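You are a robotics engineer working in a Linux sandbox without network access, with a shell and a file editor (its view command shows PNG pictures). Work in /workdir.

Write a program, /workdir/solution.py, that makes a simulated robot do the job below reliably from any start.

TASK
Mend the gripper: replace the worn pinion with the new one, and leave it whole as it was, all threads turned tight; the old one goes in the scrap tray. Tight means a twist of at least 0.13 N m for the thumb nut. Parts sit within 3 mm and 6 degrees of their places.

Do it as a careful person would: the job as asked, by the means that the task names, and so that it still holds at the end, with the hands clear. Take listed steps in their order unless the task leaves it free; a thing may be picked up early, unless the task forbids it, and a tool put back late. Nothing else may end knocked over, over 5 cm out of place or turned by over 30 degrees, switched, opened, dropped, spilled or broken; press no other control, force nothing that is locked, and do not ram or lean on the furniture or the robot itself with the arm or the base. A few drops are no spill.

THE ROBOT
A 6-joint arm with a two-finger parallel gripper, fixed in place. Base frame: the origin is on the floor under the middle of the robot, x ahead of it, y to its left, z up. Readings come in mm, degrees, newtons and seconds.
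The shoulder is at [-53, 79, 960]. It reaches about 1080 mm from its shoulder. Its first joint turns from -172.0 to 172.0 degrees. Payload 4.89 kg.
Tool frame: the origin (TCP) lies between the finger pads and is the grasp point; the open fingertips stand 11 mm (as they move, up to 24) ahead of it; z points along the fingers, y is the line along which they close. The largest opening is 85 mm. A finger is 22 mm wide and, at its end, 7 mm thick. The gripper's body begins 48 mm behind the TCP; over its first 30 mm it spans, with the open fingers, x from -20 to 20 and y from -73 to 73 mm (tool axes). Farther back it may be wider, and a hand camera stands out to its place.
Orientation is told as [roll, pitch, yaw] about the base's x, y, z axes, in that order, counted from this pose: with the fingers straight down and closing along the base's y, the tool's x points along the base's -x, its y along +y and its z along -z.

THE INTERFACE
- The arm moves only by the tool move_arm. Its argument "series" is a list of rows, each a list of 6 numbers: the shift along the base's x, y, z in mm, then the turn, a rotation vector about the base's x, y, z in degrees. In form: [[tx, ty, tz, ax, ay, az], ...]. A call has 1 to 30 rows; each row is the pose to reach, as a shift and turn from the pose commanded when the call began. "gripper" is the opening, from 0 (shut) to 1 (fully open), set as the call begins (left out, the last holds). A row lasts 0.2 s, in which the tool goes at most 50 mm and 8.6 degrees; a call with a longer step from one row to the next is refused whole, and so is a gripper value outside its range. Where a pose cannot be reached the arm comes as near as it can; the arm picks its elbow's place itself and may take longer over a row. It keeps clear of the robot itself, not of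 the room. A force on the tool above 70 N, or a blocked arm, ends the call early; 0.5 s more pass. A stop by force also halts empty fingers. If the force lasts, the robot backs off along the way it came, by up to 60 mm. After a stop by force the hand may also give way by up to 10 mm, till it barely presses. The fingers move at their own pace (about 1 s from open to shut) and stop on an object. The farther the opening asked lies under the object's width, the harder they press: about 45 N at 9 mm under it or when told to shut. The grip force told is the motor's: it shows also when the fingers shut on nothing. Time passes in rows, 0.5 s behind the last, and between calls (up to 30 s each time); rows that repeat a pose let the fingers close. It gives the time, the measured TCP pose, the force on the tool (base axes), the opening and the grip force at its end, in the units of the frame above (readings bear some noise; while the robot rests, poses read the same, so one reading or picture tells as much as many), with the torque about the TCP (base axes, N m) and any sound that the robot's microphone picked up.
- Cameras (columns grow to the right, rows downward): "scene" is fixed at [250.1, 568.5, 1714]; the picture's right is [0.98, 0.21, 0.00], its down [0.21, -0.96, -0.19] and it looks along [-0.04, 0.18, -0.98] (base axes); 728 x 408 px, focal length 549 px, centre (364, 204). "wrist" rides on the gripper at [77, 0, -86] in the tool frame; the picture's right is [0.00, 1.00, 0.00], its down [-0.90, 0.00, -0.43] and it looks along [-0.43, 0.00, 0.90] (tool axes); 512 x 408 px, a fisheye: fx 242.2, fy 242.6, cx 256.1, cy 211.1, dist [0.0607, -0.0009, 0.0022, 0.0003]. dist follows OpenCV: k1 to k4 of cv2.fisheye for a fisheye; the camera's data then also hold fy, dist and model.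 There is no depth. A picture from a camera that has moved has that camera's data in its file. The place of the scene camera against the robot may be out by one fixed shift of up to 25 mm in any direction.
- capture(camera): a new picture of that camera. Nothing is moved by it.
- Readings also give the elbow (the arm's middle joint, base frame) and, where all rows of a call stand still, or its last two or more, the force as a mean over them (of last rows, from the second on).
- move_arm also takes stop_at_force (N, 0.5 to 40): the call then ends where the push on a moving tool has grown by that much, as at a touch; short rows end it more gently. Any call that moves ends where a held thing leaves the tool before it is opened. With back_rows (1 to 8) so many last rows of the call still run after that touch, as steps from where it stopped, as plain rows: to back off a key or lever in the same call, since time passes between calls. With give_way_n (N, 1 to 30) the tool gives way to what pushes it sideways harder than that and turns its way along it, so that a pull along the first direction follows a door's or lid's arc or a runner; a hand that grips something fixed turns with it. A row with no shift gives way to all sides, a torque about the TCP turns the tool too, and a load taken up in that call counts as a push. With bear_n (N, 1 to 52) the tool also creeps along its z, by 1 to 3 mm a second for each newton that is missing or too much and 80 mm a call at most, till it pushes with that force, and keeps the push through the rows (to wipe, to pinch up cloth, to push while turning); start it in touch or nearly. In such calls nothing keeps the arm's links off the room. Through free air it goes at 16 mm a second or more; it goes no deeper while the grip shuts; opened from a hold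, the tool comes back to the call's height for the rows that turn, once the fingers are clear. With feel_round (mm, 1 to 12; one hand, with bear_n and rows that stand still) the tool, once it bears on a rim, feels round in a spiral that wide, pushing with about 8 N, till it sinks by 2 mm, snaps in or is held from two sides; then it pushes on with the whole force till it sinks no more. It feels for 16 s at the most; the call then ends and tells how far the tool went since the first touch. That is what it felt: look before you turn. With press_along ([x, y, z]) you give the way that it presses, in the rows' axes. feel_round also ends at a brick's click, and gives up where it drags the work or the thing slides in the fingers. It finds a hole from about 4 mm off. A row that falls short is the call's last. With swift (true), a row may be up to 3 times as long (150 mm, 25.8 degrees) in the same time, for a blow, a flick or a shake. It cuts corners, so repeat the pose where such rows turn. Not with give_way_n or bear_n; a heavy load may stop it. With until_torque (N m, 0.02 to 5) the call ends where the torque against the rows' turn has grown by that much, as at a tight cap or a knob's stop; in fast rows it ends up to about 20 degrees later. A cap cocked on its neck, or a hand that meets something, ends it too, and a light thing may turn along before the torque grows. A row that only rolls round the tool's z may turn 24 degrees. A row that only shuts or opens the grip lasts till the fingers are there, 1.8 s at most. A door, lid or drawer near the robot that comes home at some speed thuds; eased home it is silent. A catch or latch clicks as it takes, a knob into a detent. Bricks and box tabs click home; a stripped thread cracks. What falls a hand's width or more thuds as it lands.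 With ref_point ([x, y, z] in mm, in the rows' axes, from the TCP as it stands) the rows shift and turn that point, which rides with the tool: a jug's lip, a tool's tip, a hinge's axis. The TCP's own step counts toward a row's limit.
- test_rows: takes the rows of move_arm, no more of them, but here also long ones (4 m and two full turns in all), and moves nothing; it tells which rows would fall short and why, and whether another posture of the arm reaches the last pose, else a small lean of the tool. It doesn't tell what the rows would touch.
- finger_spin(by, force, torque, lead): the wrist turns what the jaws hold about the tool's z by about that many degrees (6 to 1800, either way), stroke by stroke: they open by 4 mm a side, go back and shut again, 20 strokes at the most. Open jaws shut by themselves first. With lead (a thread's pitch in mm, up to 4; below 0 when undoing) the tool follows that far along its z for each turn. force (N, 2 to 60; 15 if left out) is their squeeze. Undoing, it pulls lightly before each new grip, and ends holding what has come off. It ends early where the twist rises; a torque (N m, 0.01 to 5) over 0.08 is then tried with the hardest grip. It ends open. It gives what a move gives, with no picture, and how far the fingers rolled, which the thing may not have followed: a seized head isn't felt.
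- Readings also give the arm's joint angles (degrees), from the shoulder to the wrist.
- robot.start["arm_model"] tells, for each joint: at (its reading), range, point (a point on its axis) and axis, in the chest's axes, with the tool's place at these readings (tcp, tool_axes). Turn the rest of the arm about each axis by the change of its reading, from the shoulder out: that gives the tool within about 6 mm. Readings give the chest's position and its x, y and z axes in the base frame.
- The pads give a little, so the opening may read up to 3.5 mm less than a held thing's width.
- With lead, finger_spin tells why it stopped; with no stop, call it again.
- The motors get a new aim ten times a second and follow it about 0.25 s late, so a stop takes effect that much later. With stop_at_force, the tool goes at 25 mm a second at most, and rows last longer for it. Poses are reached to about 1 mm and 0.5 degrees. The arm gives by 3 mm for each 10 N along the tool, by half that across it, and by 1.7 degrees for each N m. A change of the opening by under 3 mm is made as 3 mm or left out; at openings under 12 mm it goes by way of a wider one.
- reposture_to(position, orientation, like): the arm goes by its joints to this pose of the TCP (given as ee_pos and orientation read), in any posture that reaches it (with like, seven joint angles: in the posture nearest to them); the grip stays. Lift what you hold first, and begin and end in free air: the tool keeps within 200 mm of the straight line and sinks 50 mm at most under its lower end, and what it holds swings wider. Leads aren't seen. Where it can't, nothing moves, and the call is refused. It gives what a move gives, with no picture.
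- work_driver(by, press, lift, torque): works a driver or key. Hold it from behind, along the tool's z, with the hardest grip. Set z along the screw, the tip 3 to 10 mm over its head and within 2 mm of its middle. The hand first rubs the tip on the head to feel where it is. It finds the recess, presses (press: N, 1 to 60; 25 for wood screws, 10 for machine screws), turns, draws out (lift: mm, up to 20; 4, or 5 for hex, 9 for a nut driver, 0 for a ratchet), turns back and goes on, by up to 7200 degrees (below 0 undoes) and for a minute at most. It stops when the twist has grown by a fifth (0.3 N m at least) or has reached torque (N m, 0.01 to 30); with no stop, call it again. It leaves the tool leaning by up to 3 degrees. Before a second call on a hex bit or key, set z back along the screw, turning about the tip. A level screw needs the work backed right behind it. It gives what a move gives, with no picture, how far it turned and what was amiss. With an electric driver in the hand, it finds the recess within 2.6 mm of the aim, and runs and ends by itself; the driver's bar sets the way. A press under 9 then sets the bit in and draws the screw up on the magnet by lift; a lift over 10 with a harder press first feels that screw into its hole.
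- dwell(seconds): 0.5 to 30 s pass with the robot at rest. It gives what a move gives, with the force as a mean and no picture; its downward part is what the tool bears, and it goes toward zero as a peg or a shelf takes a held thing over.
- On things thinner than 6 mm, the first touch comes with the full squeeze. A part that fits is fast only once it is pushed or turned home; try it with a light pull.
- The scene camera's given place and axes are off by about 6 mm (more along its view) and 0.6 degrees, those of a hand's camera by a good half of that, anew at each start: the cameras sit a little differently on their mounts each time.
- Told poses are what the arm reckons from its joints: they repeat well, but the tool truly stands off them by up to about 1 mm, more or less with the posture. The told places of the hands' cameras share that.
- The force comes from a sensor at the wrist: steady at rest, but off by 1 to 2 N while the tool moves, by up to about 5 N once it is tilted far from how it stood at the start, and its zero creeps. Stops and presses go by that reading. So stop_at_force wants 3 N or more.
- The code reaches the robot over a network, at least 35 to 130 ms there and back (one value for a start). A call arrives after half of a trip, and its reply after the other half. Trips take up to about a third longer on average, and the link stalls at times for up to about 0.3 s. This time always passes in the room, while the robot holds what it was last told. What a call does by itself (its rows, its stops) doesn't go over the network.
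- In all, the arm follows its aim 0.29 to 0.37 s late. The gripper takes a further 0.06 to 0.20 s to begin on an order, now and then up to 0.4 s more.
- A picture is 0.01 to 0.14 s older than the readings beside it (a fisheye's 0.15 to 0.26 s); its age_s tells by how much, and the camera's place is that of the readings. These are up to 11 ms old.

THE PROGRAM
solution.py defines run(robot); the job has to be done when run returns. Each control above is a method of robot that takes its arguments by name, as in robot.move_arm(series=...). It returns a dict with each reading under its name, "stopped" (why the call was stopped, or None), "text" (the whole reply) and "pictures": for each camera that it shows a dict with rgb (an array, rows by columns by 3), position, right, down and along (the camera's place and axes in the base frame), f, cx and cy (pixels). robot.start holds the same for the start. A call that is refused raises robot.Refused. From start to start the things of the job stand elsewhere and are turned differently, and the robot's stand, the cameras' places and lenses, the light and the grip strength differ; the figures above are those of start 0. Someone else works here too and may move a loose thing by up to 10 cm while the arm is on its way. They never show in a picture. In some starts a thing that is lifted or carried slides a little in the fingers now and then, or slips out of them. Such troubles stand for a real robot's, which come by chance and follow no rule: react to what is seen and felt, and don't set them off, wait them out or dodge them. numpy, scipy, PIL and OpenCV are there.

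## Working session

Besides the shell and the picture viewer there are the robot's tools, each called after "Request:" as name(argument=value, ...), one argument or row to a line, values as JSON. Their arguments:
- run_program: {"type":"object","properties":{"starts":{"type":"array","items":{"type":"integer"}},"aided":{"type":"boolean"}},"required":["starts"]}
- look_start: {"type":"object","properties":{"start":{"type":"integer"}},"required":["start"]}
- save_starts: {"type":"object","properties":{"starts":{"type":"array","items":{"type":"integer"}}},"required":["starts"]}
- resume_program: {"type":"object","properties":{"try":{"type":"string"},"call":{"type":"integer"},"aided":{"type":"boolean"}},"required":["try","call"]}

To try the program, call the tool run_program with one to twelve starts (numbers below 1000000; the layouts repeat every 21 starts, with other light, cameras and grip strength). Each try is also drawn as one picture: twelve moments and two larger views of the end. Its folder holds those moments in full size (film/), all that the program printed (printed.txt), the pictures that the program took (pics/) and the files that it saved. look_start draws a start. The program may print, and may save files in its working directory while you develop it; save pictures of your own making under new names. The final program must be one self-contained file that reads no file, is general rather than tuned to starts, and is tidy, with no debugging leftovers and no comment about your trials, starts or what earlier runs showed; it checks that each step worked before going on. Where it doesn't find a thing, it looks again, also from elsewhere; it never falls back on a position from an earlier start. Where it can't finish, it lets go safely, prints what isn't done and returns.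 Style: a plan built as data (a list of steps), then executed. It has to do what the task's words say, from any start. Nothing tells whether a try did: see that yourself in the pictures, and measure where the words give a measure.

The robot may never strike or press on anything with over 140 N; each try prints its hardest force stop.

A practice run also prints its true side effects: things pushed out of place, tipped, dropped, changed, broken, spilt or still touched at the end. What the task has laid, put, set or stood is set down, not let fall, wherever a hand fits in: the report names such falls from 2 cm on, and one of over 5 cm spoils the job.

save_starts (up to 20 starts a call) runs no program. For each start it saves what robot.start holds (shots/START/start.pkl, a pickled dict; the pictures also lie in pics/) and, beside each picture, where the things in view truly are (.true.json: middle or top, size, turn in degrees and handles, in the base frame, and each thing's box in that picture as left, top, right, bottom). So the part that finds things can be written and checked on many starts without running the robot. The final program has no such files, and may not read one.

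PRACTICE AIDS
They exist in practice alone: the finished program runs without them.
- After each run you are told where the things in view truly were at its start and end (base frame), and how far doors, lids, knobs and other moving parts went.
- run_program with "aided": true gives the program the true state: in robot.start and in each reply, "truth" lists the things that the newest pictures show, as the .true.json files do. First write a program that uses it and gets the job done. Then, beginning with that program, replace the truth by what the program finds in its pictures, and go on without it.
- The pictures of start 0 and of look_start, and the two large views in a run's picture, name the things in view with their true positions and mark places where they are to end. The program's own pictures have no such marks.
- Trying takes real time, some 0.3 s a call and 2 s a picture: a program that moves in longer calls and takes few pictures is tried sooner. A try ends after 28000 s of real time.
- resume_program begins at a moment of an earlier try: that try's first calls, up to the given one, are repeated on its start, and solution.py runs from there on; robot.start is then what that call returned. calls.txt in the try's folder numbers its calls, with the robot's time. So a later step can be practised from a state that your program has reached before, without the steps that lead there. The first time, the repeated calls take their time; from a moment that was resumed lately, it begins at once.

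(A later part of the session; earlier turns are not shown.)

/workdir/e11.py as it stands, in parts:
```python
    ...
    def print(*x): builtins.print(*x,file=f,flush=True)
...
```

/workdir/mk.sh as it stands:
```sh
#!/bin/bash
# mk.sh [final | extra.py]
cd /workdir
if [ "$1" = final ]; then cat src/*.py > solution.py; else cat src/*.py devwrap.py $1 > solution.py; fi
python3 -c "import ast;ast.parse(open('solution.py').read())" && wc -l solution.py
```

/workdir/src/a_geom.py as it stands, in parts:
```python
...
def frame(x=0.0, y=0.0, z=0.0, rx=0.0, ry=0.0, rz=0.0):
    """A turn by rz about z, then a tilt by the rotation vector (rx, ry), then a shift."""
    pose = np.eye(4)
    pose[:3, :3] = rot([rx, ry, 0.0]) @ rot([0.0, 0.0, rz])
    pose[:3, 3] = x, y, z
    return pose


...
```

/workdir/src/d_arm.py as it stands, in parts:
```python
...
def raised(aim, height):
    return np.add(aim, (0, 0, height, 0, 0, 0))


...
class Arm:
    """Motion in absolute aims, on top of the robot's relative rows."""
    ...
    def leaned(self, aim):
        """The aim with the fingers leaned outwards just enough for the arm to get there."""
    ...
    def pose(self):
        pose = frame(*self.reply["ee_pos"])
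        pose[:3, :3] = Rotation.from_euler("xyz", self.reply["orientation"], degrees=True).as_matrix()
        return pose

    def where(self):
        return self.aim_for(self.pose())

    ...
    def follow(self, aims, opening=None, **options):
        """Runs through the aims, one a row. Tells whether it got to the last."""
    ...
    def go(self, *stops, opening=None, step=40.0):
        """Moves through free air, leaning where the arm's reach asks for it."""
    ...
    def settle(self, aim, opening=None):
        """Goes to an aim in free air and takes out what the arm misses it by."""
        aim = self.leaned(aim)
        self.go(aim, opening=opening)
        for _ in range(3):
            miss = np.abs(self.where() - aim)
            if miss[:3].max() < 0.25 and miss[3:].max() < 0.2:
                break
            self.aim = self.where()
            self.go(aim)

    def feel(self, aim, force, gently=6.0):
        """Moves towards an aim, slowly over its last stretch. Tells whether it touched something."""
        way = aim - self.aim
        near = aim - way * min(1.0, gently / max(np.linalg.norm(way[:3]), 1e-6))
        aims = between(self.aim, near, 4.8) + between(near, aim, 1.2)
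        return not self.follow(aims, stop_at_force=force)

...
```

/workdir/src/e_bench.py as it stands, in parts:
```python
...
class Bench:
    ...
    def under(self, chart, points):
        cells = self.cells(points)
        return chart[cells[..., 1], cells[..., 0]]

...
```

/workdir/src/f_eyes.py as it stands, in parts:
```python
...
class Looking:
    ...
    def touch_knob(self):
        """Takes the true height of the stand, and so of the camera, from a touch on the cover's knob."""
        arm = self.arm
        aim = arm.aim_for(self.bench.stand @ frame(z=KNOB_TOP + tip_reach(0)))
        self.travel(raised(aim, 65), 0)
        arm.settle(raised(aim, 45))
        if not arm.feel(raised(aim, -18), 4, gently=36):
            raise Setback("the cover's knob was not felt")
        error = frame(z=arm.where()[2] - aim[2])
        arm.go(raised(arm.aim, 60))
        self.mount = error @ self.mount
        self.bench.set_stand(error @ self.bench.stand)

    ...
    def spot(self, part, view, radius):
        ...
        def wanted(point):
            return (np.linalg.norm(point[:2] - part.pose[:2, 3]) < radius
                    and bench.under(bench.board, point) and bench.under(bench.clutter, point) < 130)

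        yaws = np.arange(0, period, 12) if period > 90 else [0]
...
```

```bash
cd /workdir && cat > tmp/x1.py <<'EOF'

def run(robot):
    arm=Arm(robot); f=open('log.txt','w')
    def P(tag):
        r=arm.reply; print(tag,'aim',arm.aim,'miss',arm.where()-arm.aim,r['joint angles'],file=f,flush=True)
    a=np.array([210,770,930,0,0,0.]); arm.go(raised(a,160),a); P('go')
    for k in range(3): arm.follow([a]); P('still')
    for k in range(1,7): arm.follow([a+(0.3*k,0,0,0,0,0)]); P('x+')
    for k in range(5,-1,-1): arm.follow([a+(0.3*k,0,0,0,0,0)]); P('x-')
    for k in range(1,7): arm.follow([a+(0,0.3*k,0,0,0,0)]); P('y+')
    for k in range(5,-1,-1): arm.follow([a+(0,0.3*k,0,0,0,0)]); P('y-')
    for k in range(1,5): arm.follow([a+(0,0,0,0.2*k,0,0)]); P('rx+')
    for k in range(3,-1,-1): arm.follow([a+(0,0,0,0.2*k,0,0)]); P('rx-')
    for k in range(4):
        arm.go(raised(a,20)); P('up'); arm.go(a); P('down')
    for k in range(3):
        arm.go(raised(a,20)); P('up'); arm.go(a,step=3); P('down slow')
    for k in range(3):
        arm.go(raised(a,20)); P('up'); arm.feel(a,5,20); P('down feel')
    for k in range(3):
        arm.go(raised(a,20)); P('up'); arm.follow([a,a,a,a]); P('down hold')
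    for k in range(1,7): arm.follow([a+(0.5*k,0,5,0,0,0),a+(0.5*k,0,0,0,0,0)]); P('hop x+')
    for k in range(1,7): arm.follow([a+(0,0.5*k,5,0,0,0),a+(0,0.5*k,0,0,0,0)]); P('hop y+')
EOF
./mk.sh tmp/x1.py
```

```text
1508 solution.py
```

Request:
run_program(
  starts=[0,2],
  aided=true,
)

```text
start 0: the program ran to its end; ended at 87 s after 74 calls; force stops 0; side effects: none; picture: runs/016_start0/film.png
truly, at the start (base frame, mm): new pinion middle [141.0, 609.0, 751.0], turned 129.0 degrees; gear cover middle [210.0, 770.0, 835.0], turned 0.0 degrees; toothed slide middle [219.0, 775.0, 835.0], turned -180.0 degrees; thumb nut middle [132.0, 770.0, 850.0], turned 0.0 degrees; gripper finger middle [171.0, 770.0, 876.0], turned 0.0 degrees; thumb nut middle [288.0, 770.0, 850.0], turned 0.0 degrees; gripper finger middle [249.0, 770.0, 876.0], turned -180.0 degrees; scrap tray top [353.0, 766.0, 744.0], turned 94.0 degrees
truly, at the end (base frame, mm): new pinion middle [141.0, 609.0, 751.0], turned 129.0 degrees; gear cover middle [210.0, 770.0, 835.0], turned 0.0 degrees; toothed slide middle [201.0, 765.0, 835.0], turned 0.0 degrees; toothed slide middle [219.0, 775.0, 835.0], turned -180.0 degrees; thumb nut middle [132.0, 770.0, 850.0], turned 0.0 degrees; gripper finger middle [171.0, 770.0, 876.0], turned 0.0 degrees; thumb nut middle [288.0, 770.0, 850.0], turned 0.0 degrees; gripper finger middle [249.0, 770.0, 876.0], turned -180.0 degrees; scrap tray top [353.0, 766.0, 744.0], turned 94.0 degrees; scrap tray middle [353.0, 766.0, 752.0], turned 94.0 degrees; leaflet middle [96.0, 1033.0, 873.0], turned 16.0 degrees; tennis ball middle [619.0, 794.0, 777.0], turned 0.0 degrees; blue dish middle [619.0, 794.0, 751.0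], turned 0.0 degrees

start 2: the program ran to its end; ended at 82 s after 74 calls; force stops 0; side effects: none; picture: runs/016_start2/film.png
truly, at the start (base frame, mm): new pinion middle [246.0, 850.0, 751.0], turned 117.0 degrees; gear cover middle [310.0, 770.0, 835.0], turned 0.0 degrees; toothed slide middle [319.0, 775.0, 835.0], turned -180.0 degrees; thumb nut middle [232.0, 770.0, 850.0], turned 0.0 degrees; gripper finger middle [271.0, 770.0, 876.0], turned 0.0 degrees; thumb nut middle [388.0, 770.0, 850.0], turned 0.0 degrees; gripper finger middle [349.0, 770.0, 876.0], turned -180.0 degrees; scrap tray top [560.0, 660.0, 744.0], turned 0.0 degrees
truly, at the end (base frame, mm): new pinion middle [246.0, 850.0, 751.0], turned 117.0 degrees; gear cover middle [310.0, 770.0, 835.0], turned 0.0 degrees; toothed slide middle [301.0, 765.0, 835.0], turned 0.0 degrees; thumb nut middle [232.0, 770.0, 850.0], turned 0.0 degrees; gripper finger middle [271.0, 770.0, 876.0], turned 0.0 degrees; thumb nut middle [388.0, 770.0, 850.0], turned 0.0 degrees; gripper finger middle [349.0, 770.0, 876.0], turned -180.0 degrees; scrap tray top [560.0, 660.0, 744.0], turned 0.0 degrees; leaflet middle [273.0, 1056.0, 873.0], turned 15.0 degrees; scrap tray middle [560.0, 660.0, 752.0], turned 0.0 degrees
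```

```bash
cd /workdir && cat runs/016_start0/log.txt | sed 's/aim \[[^]]*\]//' ; head -30 runs/016_start2/log.txt | sed 's/aim \[[^]]*\]//'
```

```text
go  miss [ 0.4  0.  -0.1 -0.1  0.   0. ] [69.1, 43.6, 0.0, 60.5, 104.0, 90.0, 69.1]
still  miss [0.5 0.  0.3 0.  0.  0. ] [69.1, 43.6, 0.0, 60.5, 104.1, 90.0, 69.1]
still  miss [0.5 0.  0.3 0.  0.  0. ] [69.1, 43.6, 0.0, 60.5, 104.1, 90.0, 69.1]
still  miss [0.5 0.  0.3 0.  0.  0. ] [69.1, 43.6, 0.0, 60.5, 104.1, 90.0, 69.1]
x+  miss [0.2 0.  0.3 0.  0.  0. ] [69.1, 43.6, 0.0, 60.5, 104.1, 90.0, 69.1]
x+  miss [-0.1  0.   0.3  0.   0.   0. ] [69.1, 43.6, 0.0, 60.5, 104.1, 90.0, 69.1]
x+  miss [ 0.6  0.4  0.4  0.   0.  -0. ] [69.1, 43.6, 0.0, 60.4, 104.1, 90.0, 69.1]
x+  miss [ 0.3  0.4  0.4  0.   0.  -0. ] [69.1, 43.6, 0.0, 60.4, 104.1, 90.0, 69.1]
x+  miss [ 0.   0.4  0.4  0.   0.  -0. ] [69.1, 43.6, 0.0, 60.4, 104.1, 90.0, 69.1]
x+  miss [-0.3  0.4  0.4  0.   0.  -0. ] [69.1, 43.6, 0.0, 60.4, 104.1, 90.0, 69.1]
x-  miss [ 0.   0.4  0.4  0.   0.  -0. ] [69.1, 43.6, 0.0, 60.4, 104.1, 90.0, 69.1]
x-  miss [ 0.3  0.4  0.4  0.   0.  -0. ] [69.1, 43.6, 0.0, 60.4, 104.1, 90.0, 69.1]
x-  miss [ 0.6  0.4  0.4  0.   0.  -0. ] [69.1, 43.6, 0.0, 60.4, 104.1, 90.0, 69.1]
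x-  miss [-0.1 -0.1  0.1  0.   0.   0. ] [69.1, 43.6, 0.0, 60.6, 104.1, 90.0, 69.1]
x-  miss [ 0.3 -0.1  0.   0.   0.   0. ] [69.1, 43.6, 0.0, 60.6, 104.1, 90.0, 69.1]
x-  miss [ 0.6 -0.1  0.   0.   0.   0. ] [69.1, 43.6, 0.0, 60.6, 104.1, 90.0, 69.1]
y+  miss [ 0.6 -0.4  0.   0.   0.   0. ] [69.1, 43.6, 0.0, 60.6, 104.1, 90.0, 69.1]
y+  miss [0.3 0.4 0.1 0.  0.  0. ] [69.1, 43.7, 0.0, 60.3, 104.0, 90.0, 69.2]
y+  miss [ 0.3  0.  -0.1  0.   0.   0. ] [69.1, 43.7, 0.0, 60.3, 104.0, 90.0, 69.2]
y+  miss [ 0.3 -0.3  0.   0.   0.   0. ] [69.1, 43.7, 0.0, 60.3, 104.0, 90.0, 69.2]
y+  miss [0.2 0.7 0.2 0.  0.  0. ] [69.2, 43.9, 0.0, 60.0, 103.9, 90.0, 69.2]
y+  miss [0.2 0.3 0.  0.  0.  0. ] [69.2, 43.9, 0.0, 60.1, 103.9, 90.0, 69.2]
y-  miss [0.2 0.6 0.1 0.  0.  0. ] [69.2, 43.9, 0.0, 60.1, 103.9, 90.0, 69.2]
y-  miss [ 0.4 -0.1 -0.3  0.   0.   0. ] [69.1, 43.7, 0.0, 60.3, 104.0, 90.0, 69.2]
y-  miss [ 0.5  0.2 -0.1  0.   0.   0. ] [69.1, 43.7, 0.0, 60.3, 104.0, 90.0, 69.2]
y-  miss [ 0.5  0.5 -0.1  0.   0.   0. ] [69.1, 43.7, 0.0, 60.3, 104.0, 90.0, 69.2]
y-  miss [ 0.5  0.8 -0.1  0.   0.   0. ] [69.1, 43.7, 0.0, 60.3, 104.0, 90.0, 69.2]
y-  miss [ 0.6 -0.1  0.1  0.   0.   0. ] [69.1, 43.6, 0.0, 60.6, 104.1, 90.0, 69.1]
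rx+  miss [ 0.6 -0.1  0.2 -0.2  0.   0. ] [69.1, 43.6, 0.0, 60.6, 104.1, 90.0, 69.1]
rx+  miss [ 0.6 -0.1  0.2  0.1  0.1 -0. ] [69.0, 43.3, 0.0, 61.1, 104.9, 89.7, 69.0]
rx+  miss [ 0.6 -0.2  0.2 -0.1  0.1 -0. ] [69.0, 43.3, 0.0, 61.2, 104.9, 89.7, 69.0]
rx+  miss [ 0.6 -0.1  0.2 -0.3  0.1 -0. ] [69.0, 43.3, 0.0, 61.2, 104.9, 89.7, 69.0]
rx-  miss [ 0.6 -0.1  0.2 -0.1  0.1 -0. ] [69.0, 43.3, 0.0, 61.2, 104.9, 89.7, 69.0]
rx-  miss [ 0.6 -0.2  0.1  0.1  0.1 -0. ] [69.0, 43.3, 0.0, 61.2, 104.9, 89.7, 69.0]
rx-  miss [ 0.6 -0.1  0.2  0.3  0.1 -0. ] [69.0, 43.3, 0.0, 61.2, 104.9, 89.7, 69.0]
rx-  miss [ 0.6 -0.1  0.2  0.   0.   0. ] [69.1, 43.6, 0.0, 60.6, 104.1, 90.0, 69.1]
up  miss [-0.5  0.  -0.3  0.   0.   0. ] [69.2, 42.8, 0.0, 58.9, 101.8, 90.0, 69.2]
down  miss [-0.3 -0.1 -0.1  0.   0.   0. ] [69.1, 43.6, 0.0, 60.6, 104.1, 90.0, 69.2]
up  miss [-0.2  0.3  0.3  0.   0.  -0. ] [69.2, 42.9, 0.0, 58.8, 101.7, 90.0, 69.2]
down  miss [-0.1  0.3  0.   0.   0.   0. ] [69.2, 43.6, 0.0, 60.5, 104.0, 90.0, 69.2]
up  miss [-0.2  0.4 -0.4  0.   0.   0. ] [69.2, 42.9, 0.0, 58.8, 101.8, 90.0, 69.2]
down  miss [-0.2  0.1 -0.2  0.   0.  -0. ] [69.2, 43.6, 0.0, 60.5, 104.1, 90.0, 69.2]
up  miss [-0.2  0.2 -0.4  0.   0.  -0. ] [69.2, 42.9, 0.0, 58.9, 101.8, 90.0, 69.2]
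down  miss [-0.1  0.1 -0.4  0.   0.   0. ] [69.2, 43.6, 0.0, 60.6, 104.1, 90.0, 69.2]
up  miss [-0.2  0.4  0.3  0.   0.   0. ] [69.2, 42.9, 0.0, 58.8, 101.7, 90.0, 69.2]
down slow  miss [-0.1  0.3  0.2  0.   0.   0. ] [69.2, 43.6, 0.0, 60.5, 104.1, 90.0, 69.2]
up  miss [ 0.3  0.5  0.1  0.   0.  -0. ] [69.2, 42.9, 0.0, 58.8, 101.7, 90.0, 69.2]
down slow  miss [ 0.   0.5 -0.3  0.   0.   0. ] [69.2, 43.7, 0.0, 60.5, 104.1, 90.0, 69.2]
up  miss [ 0.2 -0.1 -0.1  0.   0.   0. ] [69.1, 42.8, 0.0, 59.0, 101.8, 90.0, 69.1]
down slow  miss [ 0.  -0.1 -0.2  0.   0.  -0. ] [69.1, 43.6, 0.0, 60.6, 104.2, 90.0, 69.1]
up  miss [ 0.1 -0.1 -0.3  0.   0.   0. ] [69.1, 42.8, 0.0, 58.9, 101.8, 90.0, 69.1]
down feel  miss [-0.2 -0.2  0.5  0.   0.   0. ] [69.1, 43.5, 0.0, 60.6, 104.1, 90.0, 69.1]
up  miss [ 0.2  0.  -0.1  0.   0.   0. ] [69.1, 42.8, 0.0, 58.9, 101.8, 90.0, 69.1]
down feel  miss [-0.1 -0.3  0.3  0.   0.   0. ] [69.1, 43.6, 0.0, 60.6, 104.1, 90.0, 69.1]
up  miss [ 0.1  0.1 -0.5  0.   0.   0. ] [69.1, 42.9, 0.0, 58.8, 101.7, 90.0, 69.1]
down feel  miss [ 0.  -0.1  0.1  0.   0.  -0. ] [69.1, 43.6, 0.0, 60.5, 104.1, 90.0, 69.2]
up  miss [-0.1  0.  -0.3  0.   0.   0. ] [69.1, 42.9, 0.0, 58.9, 101.8, 90.0, 69.2]
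down hold  miss [ 0.   0.  -0.3  0.   0.   0. ] [69.1, 43.6, 0.0, 60.6, 104.2, 90.0, 69.2]
up  miss [ 0.3  0.1 -0.3  0.   0.   0. ] [69.1, 42.9, 0.0, 58.9, 101.7, 90.0, 69.2]
down hold  miss [0.2 0.1 0.  0.  0.  0. ] [69.1, 43.6, 0.0, 60.6, 104.2, 90.0, 69.2]
up  miss [0.1 0.2 0.1 0.  0.  0. ] [69.1, 42.9, 0.0, 58.8, 101.7, 90.0, 69.2]
down hold  miss [0.2 0.2 0.  0.  0.  0. ] [69.1, 43.6, 0.0, 60.5, 104.1, 90.0, 69.2]
hop x+  miss [-0.3  0.3 -0.1  0.   0.  -0. ] [69.1, 43.6, 0.0, 60.5, 104.1, 90.0, 69.2]
hop x+  miss [0.3 0.4 0.5 0.  0.  0. ] [69.1, 43.6, 0.0, 60.4, 104.0, 90.0, 69.1]
hop x+  miss [-0.3  0.5  0.1  0.   0.   0. ] [69.1, 43.7, 0.0, 60.4, 104.1, 90.0, 69.1]
hop x+  miss [ 0.1  0.   0.2  0.   0.  -0. ] [69.0, 43.6, 0.0, 60.5, 104.1, 90.0, 69.0]
hop x+  miss [-0.3  0.1  0.   0.   0.   0. ] [69.0, 43.6, 0.0, 60.5, 104.1, 90.0, 69.0]
hop x+  miss [ 0.3  0.6  0.4  0.   0.  -0. ] [68.9, 43.7, 0.0, 60.3, 104.0, 90.0, 68.9]
hop y+  miss [0.2 0.4 0.  0.  0.  0. ] [69.2, 43.7, 0.0, 60.4, 104.0, 90.0, 69.2]
hop y+  miss [0.3 0.  0.1 0.  0.  0. ] [69.1, 43.7, 0.0, 60.3, 104.0, 90.0, 69.2]
hop y+  miss [ 0.1  0.4  0.2  0.   0.  -0. ] [69.2, 43.8, 0.0, 60.1, 103.9, 90.0, 69.2]
hop y+  miss [0.1 0.  0.  0.  0.  0. ] [69.2, 43.9, 0.0, 60.1, 103.9, 90.0, 69.2]
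hop y+  miss [ 0.   0.2 -0.2  0.   0.   0. ] [69.2, 44.0, 0.0, 59.9, 103.8, 90.0, 69.2]
hop y+  miss [ 0.1 -0.3  0.3  0.   0.   0. ] [69.2, 44.0, 0.0, 59.8, 103.8, 90.0, 69.2]
go  miss [-0.6  0.2  0.3 -0.1  0.   0. ] [69.2, 43.6, 0.0, 60.5, 104.0, 90.0, 69.2]
still  miss [-0.5  0.1  0.5  0.   0.   0. ] [69.2, 43.6, 0.0, 60.6, 104.1, 90.0, 69.2]
still  miss [-0.5  0.1  0.5  0.   0.   0. ] [69.2, 43.6, 0.0, 60.6, 104.1, 90.0, 69.2]
still  miss [-0.5  0.1  0.5  0.   0.   0. ] [69.2, 43.6, 0.0, 60.6, 104.1, 90.0, 69.2]
x+  miss [ 0.4 -0.2  0.2  0.   0.   0. ] [69.1, 43.5, 0.0, 60.6, 104.1, 90.0, 69.1]
x+  miss [ 0.1 -0.2  0.2  0.   0.   0. ] [69.1, 43.5, 0.0, 60.6, 104.1, 90.0, 69.1]
x+  miss [-0.2 -0.2  0.2  0.   0.   0. ] [69.1, 43.5, 0.0, 60.6, 104.1, 90.0, 69.1]
x+  miss [0.6 0.6 0.3 0.  0.  0. ] [69.0, 43.7, 0.0, 60.3, 104.0, 90.0, 69.0]
x+  miss [0.3 0.5 0.2 0.  0.  0. ] [69.0, 43.7, 0.0, 60.4, 104.0, 90.0, 69.0]
x+  miss [0.  0.5 0.2 0.  0.  0. ] [69.0, 43.7, 0.0, 60.4, 104.0, 90.0, 69.0]
x-  miss [0.3 0.5 0.2 0.  0.  0. ] [69.0, 43.7, 0.0, 60.4, 104.0, 90.0, 69.0]
x-  miss [0.6 0.5 0.2 0.  0.  0. ] [69.0, 43.7, 0.0, 60.4, 104.0, 90.0, 69.0]
x-  miss [-0.2  0.8  0.2  0.   0.   0. ] [69.1, 43.7, 0.0, 60.3, 104.0, 90.0, 69.1]
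x-  miss [0.1 0.7 0.2 0.  0.  0. ] [69.1, 43.7, 0.0, 60.3, 104.0, 90.0, 69.1]
x-  miss [0.4 0.8 0.2 0.  0.  0. ] [69.1, 43.7, 0.0, 60.3, 104.0, 90.0, 69.1]
x-  miss [ 0.4 -0.2 -0.1  0.   0.   0. ] [69.1, 43.5, 0.0, 60.6, 104.1, 90.0, 69.1]
y+  miss [-0.2  0.7  0.5  0.   0.   0. ] [69.2, 43.7, 0.0, 60.3, 104.0, 90.0, 69.2]
y+  miss [-0.2  0.3  0.4  0.   0.   0. ] [69.2, 43.7, 0.0, 60.3, 104.0, 90.0, 69.2]
y+  miss [-0.2  0.   0.4  0.   0.   0. ] [69.2, 43.7, 0.0, 60.3, 104.0, 90.0, 69.2]
y+  miss [-0.2 -0.3  0.4  0.   0.   0. ] [69.2, 43.7, 0.0, 60.3, 104.0, 90.0, 69.2]
y+  miss [0.1 0.6 0.3 0.  0.  0. ] [69.2, 43.9, 0.0, 60.0, 103.9, 90.0, 69.2]
y+  miss [0.1 0.2 0.2 0.  0.  0. ] [69.2, 43.9, 0.0, 60.0, 103.9, 90.0, 69.2]
y-  miss [0.1 0.5 0.2 0.  0.  0. ] [69.2, 43.9, 0.0, 60.0, 103.9, 90.0, 69.2]
y-  miss [0.1 0.8 0.2 0.  0.  0. ] [69.2, 43.9, 0.0, 60.0, 103.9, 90.0, 69.2]
y-  miss [0.  0.1 0.2 0.  0.  0. ] [69.2, 43.7, 0.0, 60.3, 104.0, 90.0, 69.2]
y-  miss [0.  0.4 0.2 0.  0.  0. ] [69.2, 43.7, 0.0, 60.3, 104.0, 90.0, 69.2]
y-  miss [0.  0.7 0.2 0.  0.  0. ] [69.2, 43.7, 0.0, 60.3, 104.0, 90.0, 69.2]
y-  miss [-0.8  0.1  0.1  0.   0.   0. ] [69.2, 43.5, 0.0, 60.6, 104.1, 90.0, 69.2]
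rx+  miss [-0.7  0.2  0.3 -0.2  0.   0. ] [69.2, 43.6, 0.0, 60.6, 104.1, 90.0, 69.2]
rx+  miss [-0.7  0.2  0.4  0.1 -0.2  0. ] [69.2, 43.3, 0.0, 61.2, 105.0, 90.0, 69.2]
```

```bash
cd /workdir && python3 - <<'EOF'
import re
def sub(f,a,b,n=1):
    s=open(f).read(); assert s.count(a)>=1,(f,a); open(f,'w').write(s.replace(a,b) if n==0 else s.replace(a,b,n))
sub('src/d_arm.py','''        """Goes to an aim in free air and takes out what the arm misses it by."""
        aim = self.leaned(aim)
        self.go(aim, opening=opening)
        for _ in range(3):
            miss = np.abs(self.where() - aim)
            if miss[:3].max() < 0.25 and miss[3:].max() < 0.2:
                break
            self.aim = self.where()
            self.go(aim)
''','''        """Goes to an aim in free air and takes out a miss that is more than the arm's scatter."""
        aim = self.leaned(aim)
        for _ in range(3):
            self.go(aim, opening=opening)
            miss, opening = self.where() - aim, None
            far = np.abs(miss) > (0.9, 0.9, 0.9, 0.38, 0.38, 0.6)
            self.aim = aim + miss * np.where(far, 0.85, (0.3, 0.3, 0.3, 0, 0, 0))
            if not far.any():
                break
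''')
sub('src/f_eyes.py','''            return (np.linalg.norm(point[:2] - part.pose[:2, 3]) < radius
                    and bench.under(bench.board, point) and bench.under(bench.clutter, point) < 130)
''','''            return (np.linalg.norm(point[:2] - part.pose[:2, 3]) < radius and bench.under(bench.board, point)
                    and (part.name == "tray" or bench.under(bench.clutter, point) < 130))
''')
sub('src/f_eyes.py','error = frame(z=arm.where()[2] - aim[2])','error = frame(z=arm.where()[2] + 0.5 - aim[2])')
EOF
cat > ed.py <<'EOF'
def sub(f,a,b,n=1):
    f='/workdir/src/'+f if not f.startswith('/') and '/' not in f and f[1]=='_' else f
    s=open(f).read(); assert s.count(a)>=1,(f,a); assert n==0 or s.count(a)==1,('many',f,a); open(f,'w').write(s.replace(a,b))
EOF
./mk.sh
```

```text
1485 solution.py
```

Request:
run_program(
  starts=[0,1,2,3],
  aided=true,
)

```text
start 0: the program ran to its end; ended at 455 s after 268 calls; force stops 0; side effects: none; picture: runs/017_start0/film.png
truly, at the start (base frame, mm): new pinion middle [141.0, 609.0, 751.0], turned 129.0 degrees; gear cover middle [210.0, 770.0, 835.0], turned 0.0 degrees; toothed slide middle [219.0, 775.0, 835.0], turned -180.0 degrees; thumb nut middle [132.0, 770.0, 850.0], turned 0.0 degrees; gripper finger middle [171.0, 770.0, 876.0], turned 0.0 degrees; thumb nut middle [288.0, 770.0, 850.0], turned 0.0 degrees; gripper finger middle [249.0, 770.0, 876.0], turned -180.0 degrees; scrap tray top [353.0, 766.0, 744.0], turned 94.0 degrees
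truly, at the end (base frame, mm): new pinion middle [141.0, 609.0, 751.0], turned 129.0 degrees; gear cover middle [311.0, 625.0, 760.0], turned 0.0 degrees; toothed slide middle [201.0, 765.0, 835.0], turned 0.0 degrees; toothed slide middle [219.0, 775.0, 835.0], turned 180.0 degrees; thumb nut middle [-30.0, 700.0, 747.0], turned 79.0 degrees; gripper finger middle [72.0, 670.0, 773.0], turned 0.0 degrees; thumb nut middle [470.0, 745.0, 747.0], turned -22.0 degrees; gripper finger middle [29.0, 775.0, 773.0], turned -180.0 degrees; worn pinion middle [354.0, 766.0, 755.0], turned -177.0 degrees; leaflet middle [96.0, 1033.0, 873.0], turned 16.0 degrees; scrap tray middle [353.0, 766.0, 752.0], turned 94.0 degrees
Stopped: the worn pinion was not found. Not done: put_in new pinion; put_in cover; screw_on left nut; screw_on right nut; click_on left finger; click_on right finger; check
clock 454.9

start 1: the program ran to its end; ended at 464 s after 269 calls; force stops 0; side effects: none; picture: runs/017_start1/film.png
truly, at the start (base frame, mm): new pinion middle [25.0, 796.0, 751.0], turned 143.0 degrees; gear cover middle [210.0, 870.0, 835.0], turned 0.0 degrees; thumb nut middle [132.0, 870.0, 850.0], turned 0.0 degrees; gripper finger middle [171.0, 870.0, 876.0], turned 0.0 degrees; thumb nut middle [288.0, 870.0, 850.0], turned 0.0 degrees; gripper finger middle [249.0, 870.0, 876.0], turned -180.0 degrees; scrap tray top [460.0, 760.0, 744.0], turned 0.0 degrees; scrap tray middle [460.0, 760.0, 752.0], turned 0.0 degrees
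truly, at the end (base frame, mm): new pinion middle [25.0, 796.0, 751.0], turned 143.0 degrees; gear cover middle [231.0, 725.0, 760.0], turned 0.0 degrees; toothed slide middle [201.0, 865.0, 835.0], turned 0.0 degrees; toothed slide middle [219.0, 875.0, 835.0], turned 180.0 degrees; thumb nut middle [-50.0, 800.0, 747.0], turned 79.0 degrees; gripper finger middle [-8.0, 890.0, 773.0], turned 0.0 degrees; thumb nut middle [390.0, 860.0, 747.0], turned 71.0 degrees; gripper finger middle [48.0, 710.0, 773.0], turned 180.0 degrees; worn pinion middle [459.0, 759.0, 755.0], turned 1.0 degrees; scrap tray top [460.0, 760.0, 744.0], turned 0.0 degrees; leaflet middle [137.0, 1106.0, 873.0], turned -2.0 degrees; scrap tray middle [460.0, 760.0, 752.0], turned 0.0 degrees
Stopped: the worn pinion was not found. Not done: put_in new pinion; put_in cover; screw_on left nut; screw_on right nut; click_on left finger; click_on right finger; check
clock 463.9

start 2: the program ran to its end; ended at 440 s after 270 calls; force stops 0; side effects: none; picture: runs/017_start2/film.png
truly, at the start (base frame, mm): new pinion middle [246.0, 850.0, 751.0], turned 117.0 degrees; gear cover middle [310.0, 770.0, 835.0], turned 0.0 degrees; toothed slide middle [319.0, 775.0, 835.0], turned -180.0 degrees; thumb nut middle [232.0, 770.0, 850.0], turned 0.0 degrees; gripper finger middle [271.0, 770.0, 876.0], turned 0.0 degrees; thumb nut middle [388.0, 770.0, 850.0], turned 0.0 degrees; gripper finger middle [349.0, 770.0, 876.0], turned -180.0 degrees; scrap tray top [560.0, 660.0, 744.0], turned 0.0 degrees
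truly, at the end (base frame, mm): new pinion middle [246.0, 850.0, 751.0], turned 117.0 degrees; gear cover middle [311.0, 625.0, 760.0], turned 0.0 degrees; toothed slide middle [301.0, 765.0, 835.0], turned 0.0 degrees; toothed slide middle [319.0, 775.0, 835.0], turned -180.0 degrees; thumb nut middle [130.0, 805.0, 747.0], turned 70.0 degrees; gripper finger middle [131.0, 701.0, 773.0], turned 0.0 degrees; thumb nut middle [450.0, 820.0, 747.0], turned 60.0 degrees; gripper finger middle [528.0, 791.0, 773.0], turned -180.0 degrees; worn pinion middle [560.0, 660.0, 755.0], turned -6.0 degrees; scrap tray top [560.0, 660.0, 744.0], turned 0.0 degrees; leaflet middle [273.0, 1056.0, 873.0], turned 15.0 degrees; scrap tray middle [560.0, 660.0, 752.0], turned 0.0 degrees
Stopped: the worn pinion was not found. Not done: put_in new pinion; put_in cover; screw_on left nut; screw_on right nut; click_on left finger; click_on right finger; check
clock 440.0

start 3: the program ran to its end; ended at 464 s after 268 calls; force stops 0; side effects: none; picture: runs/017_start3/film.png
truly, at the start (base frame, mm): new pinion middle [70.0, 689.0, 751.0], turned -178.0 degrees; gear cover middle [210.0, 820.0, 835.0], turned 0.0 degrees; thumb nut middle [132.0, 820.0, 850.0], turned 0.0 degrees; gripper finger middle [171.0, 820.0, 876.0], turned 0.0 degrees; thumb nut middle [288.0, 820.0, 850.0], turned 0.0 degrees; gripper finger middle [249.0, 820.0, 876.0], turned -180.0 degrees; scrap tray top [372.0, 804.0, 744.0], turned -158.0 degrees
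truly, at the end (base frame, mm): new pinion middle [70.0, 689.0, 751.0], turned -178.0 degrees; gear cover middle [231.0, 660.0, 760.0], turned 0.0 degrees; toothed slide middle [201.0, 815.0, 835.0], turned 0.0 degrees; toothed slide middle [219.0, 825.0, 835.0], turned -180.0 degrees; thumb nut middle [30.0, 810.0, 747.0], turned 78.0 degrees; gripper finger middle [52.0, 900.0, 773.0], turned 0.0 degrees; thumb nut middle [10.0, 720.0, 747.0], turned 67.0 degrees; gripper finger middle [409.0, 675.0, 773.0], turned -180.0 degrees; worn pinion middle [382.0, 808.0, 755.0], turned 65.0 degrees; scrap tray top [372.0, 804.0, 744.0], turned -158.0 degrees; leaflet middle [277.0, 1071.0, 873.0], turned -3.0 degrees; scrap tray middle [372.0, 804.0, 752.0], turned -158.0 degrees; tennis ball middle [562.0, 777.0, 777.0], turned 23.0 degrees; blue dish middle [562.0, 777.0, 751.0], turned 23.0 degrees
Stopped: the worn pinion was not found. Not done: put_in new pinion; put_in cover; screw_on left nut; screw_on right nut; click_on left finger; click_on right finger; check
clock 464.0
```

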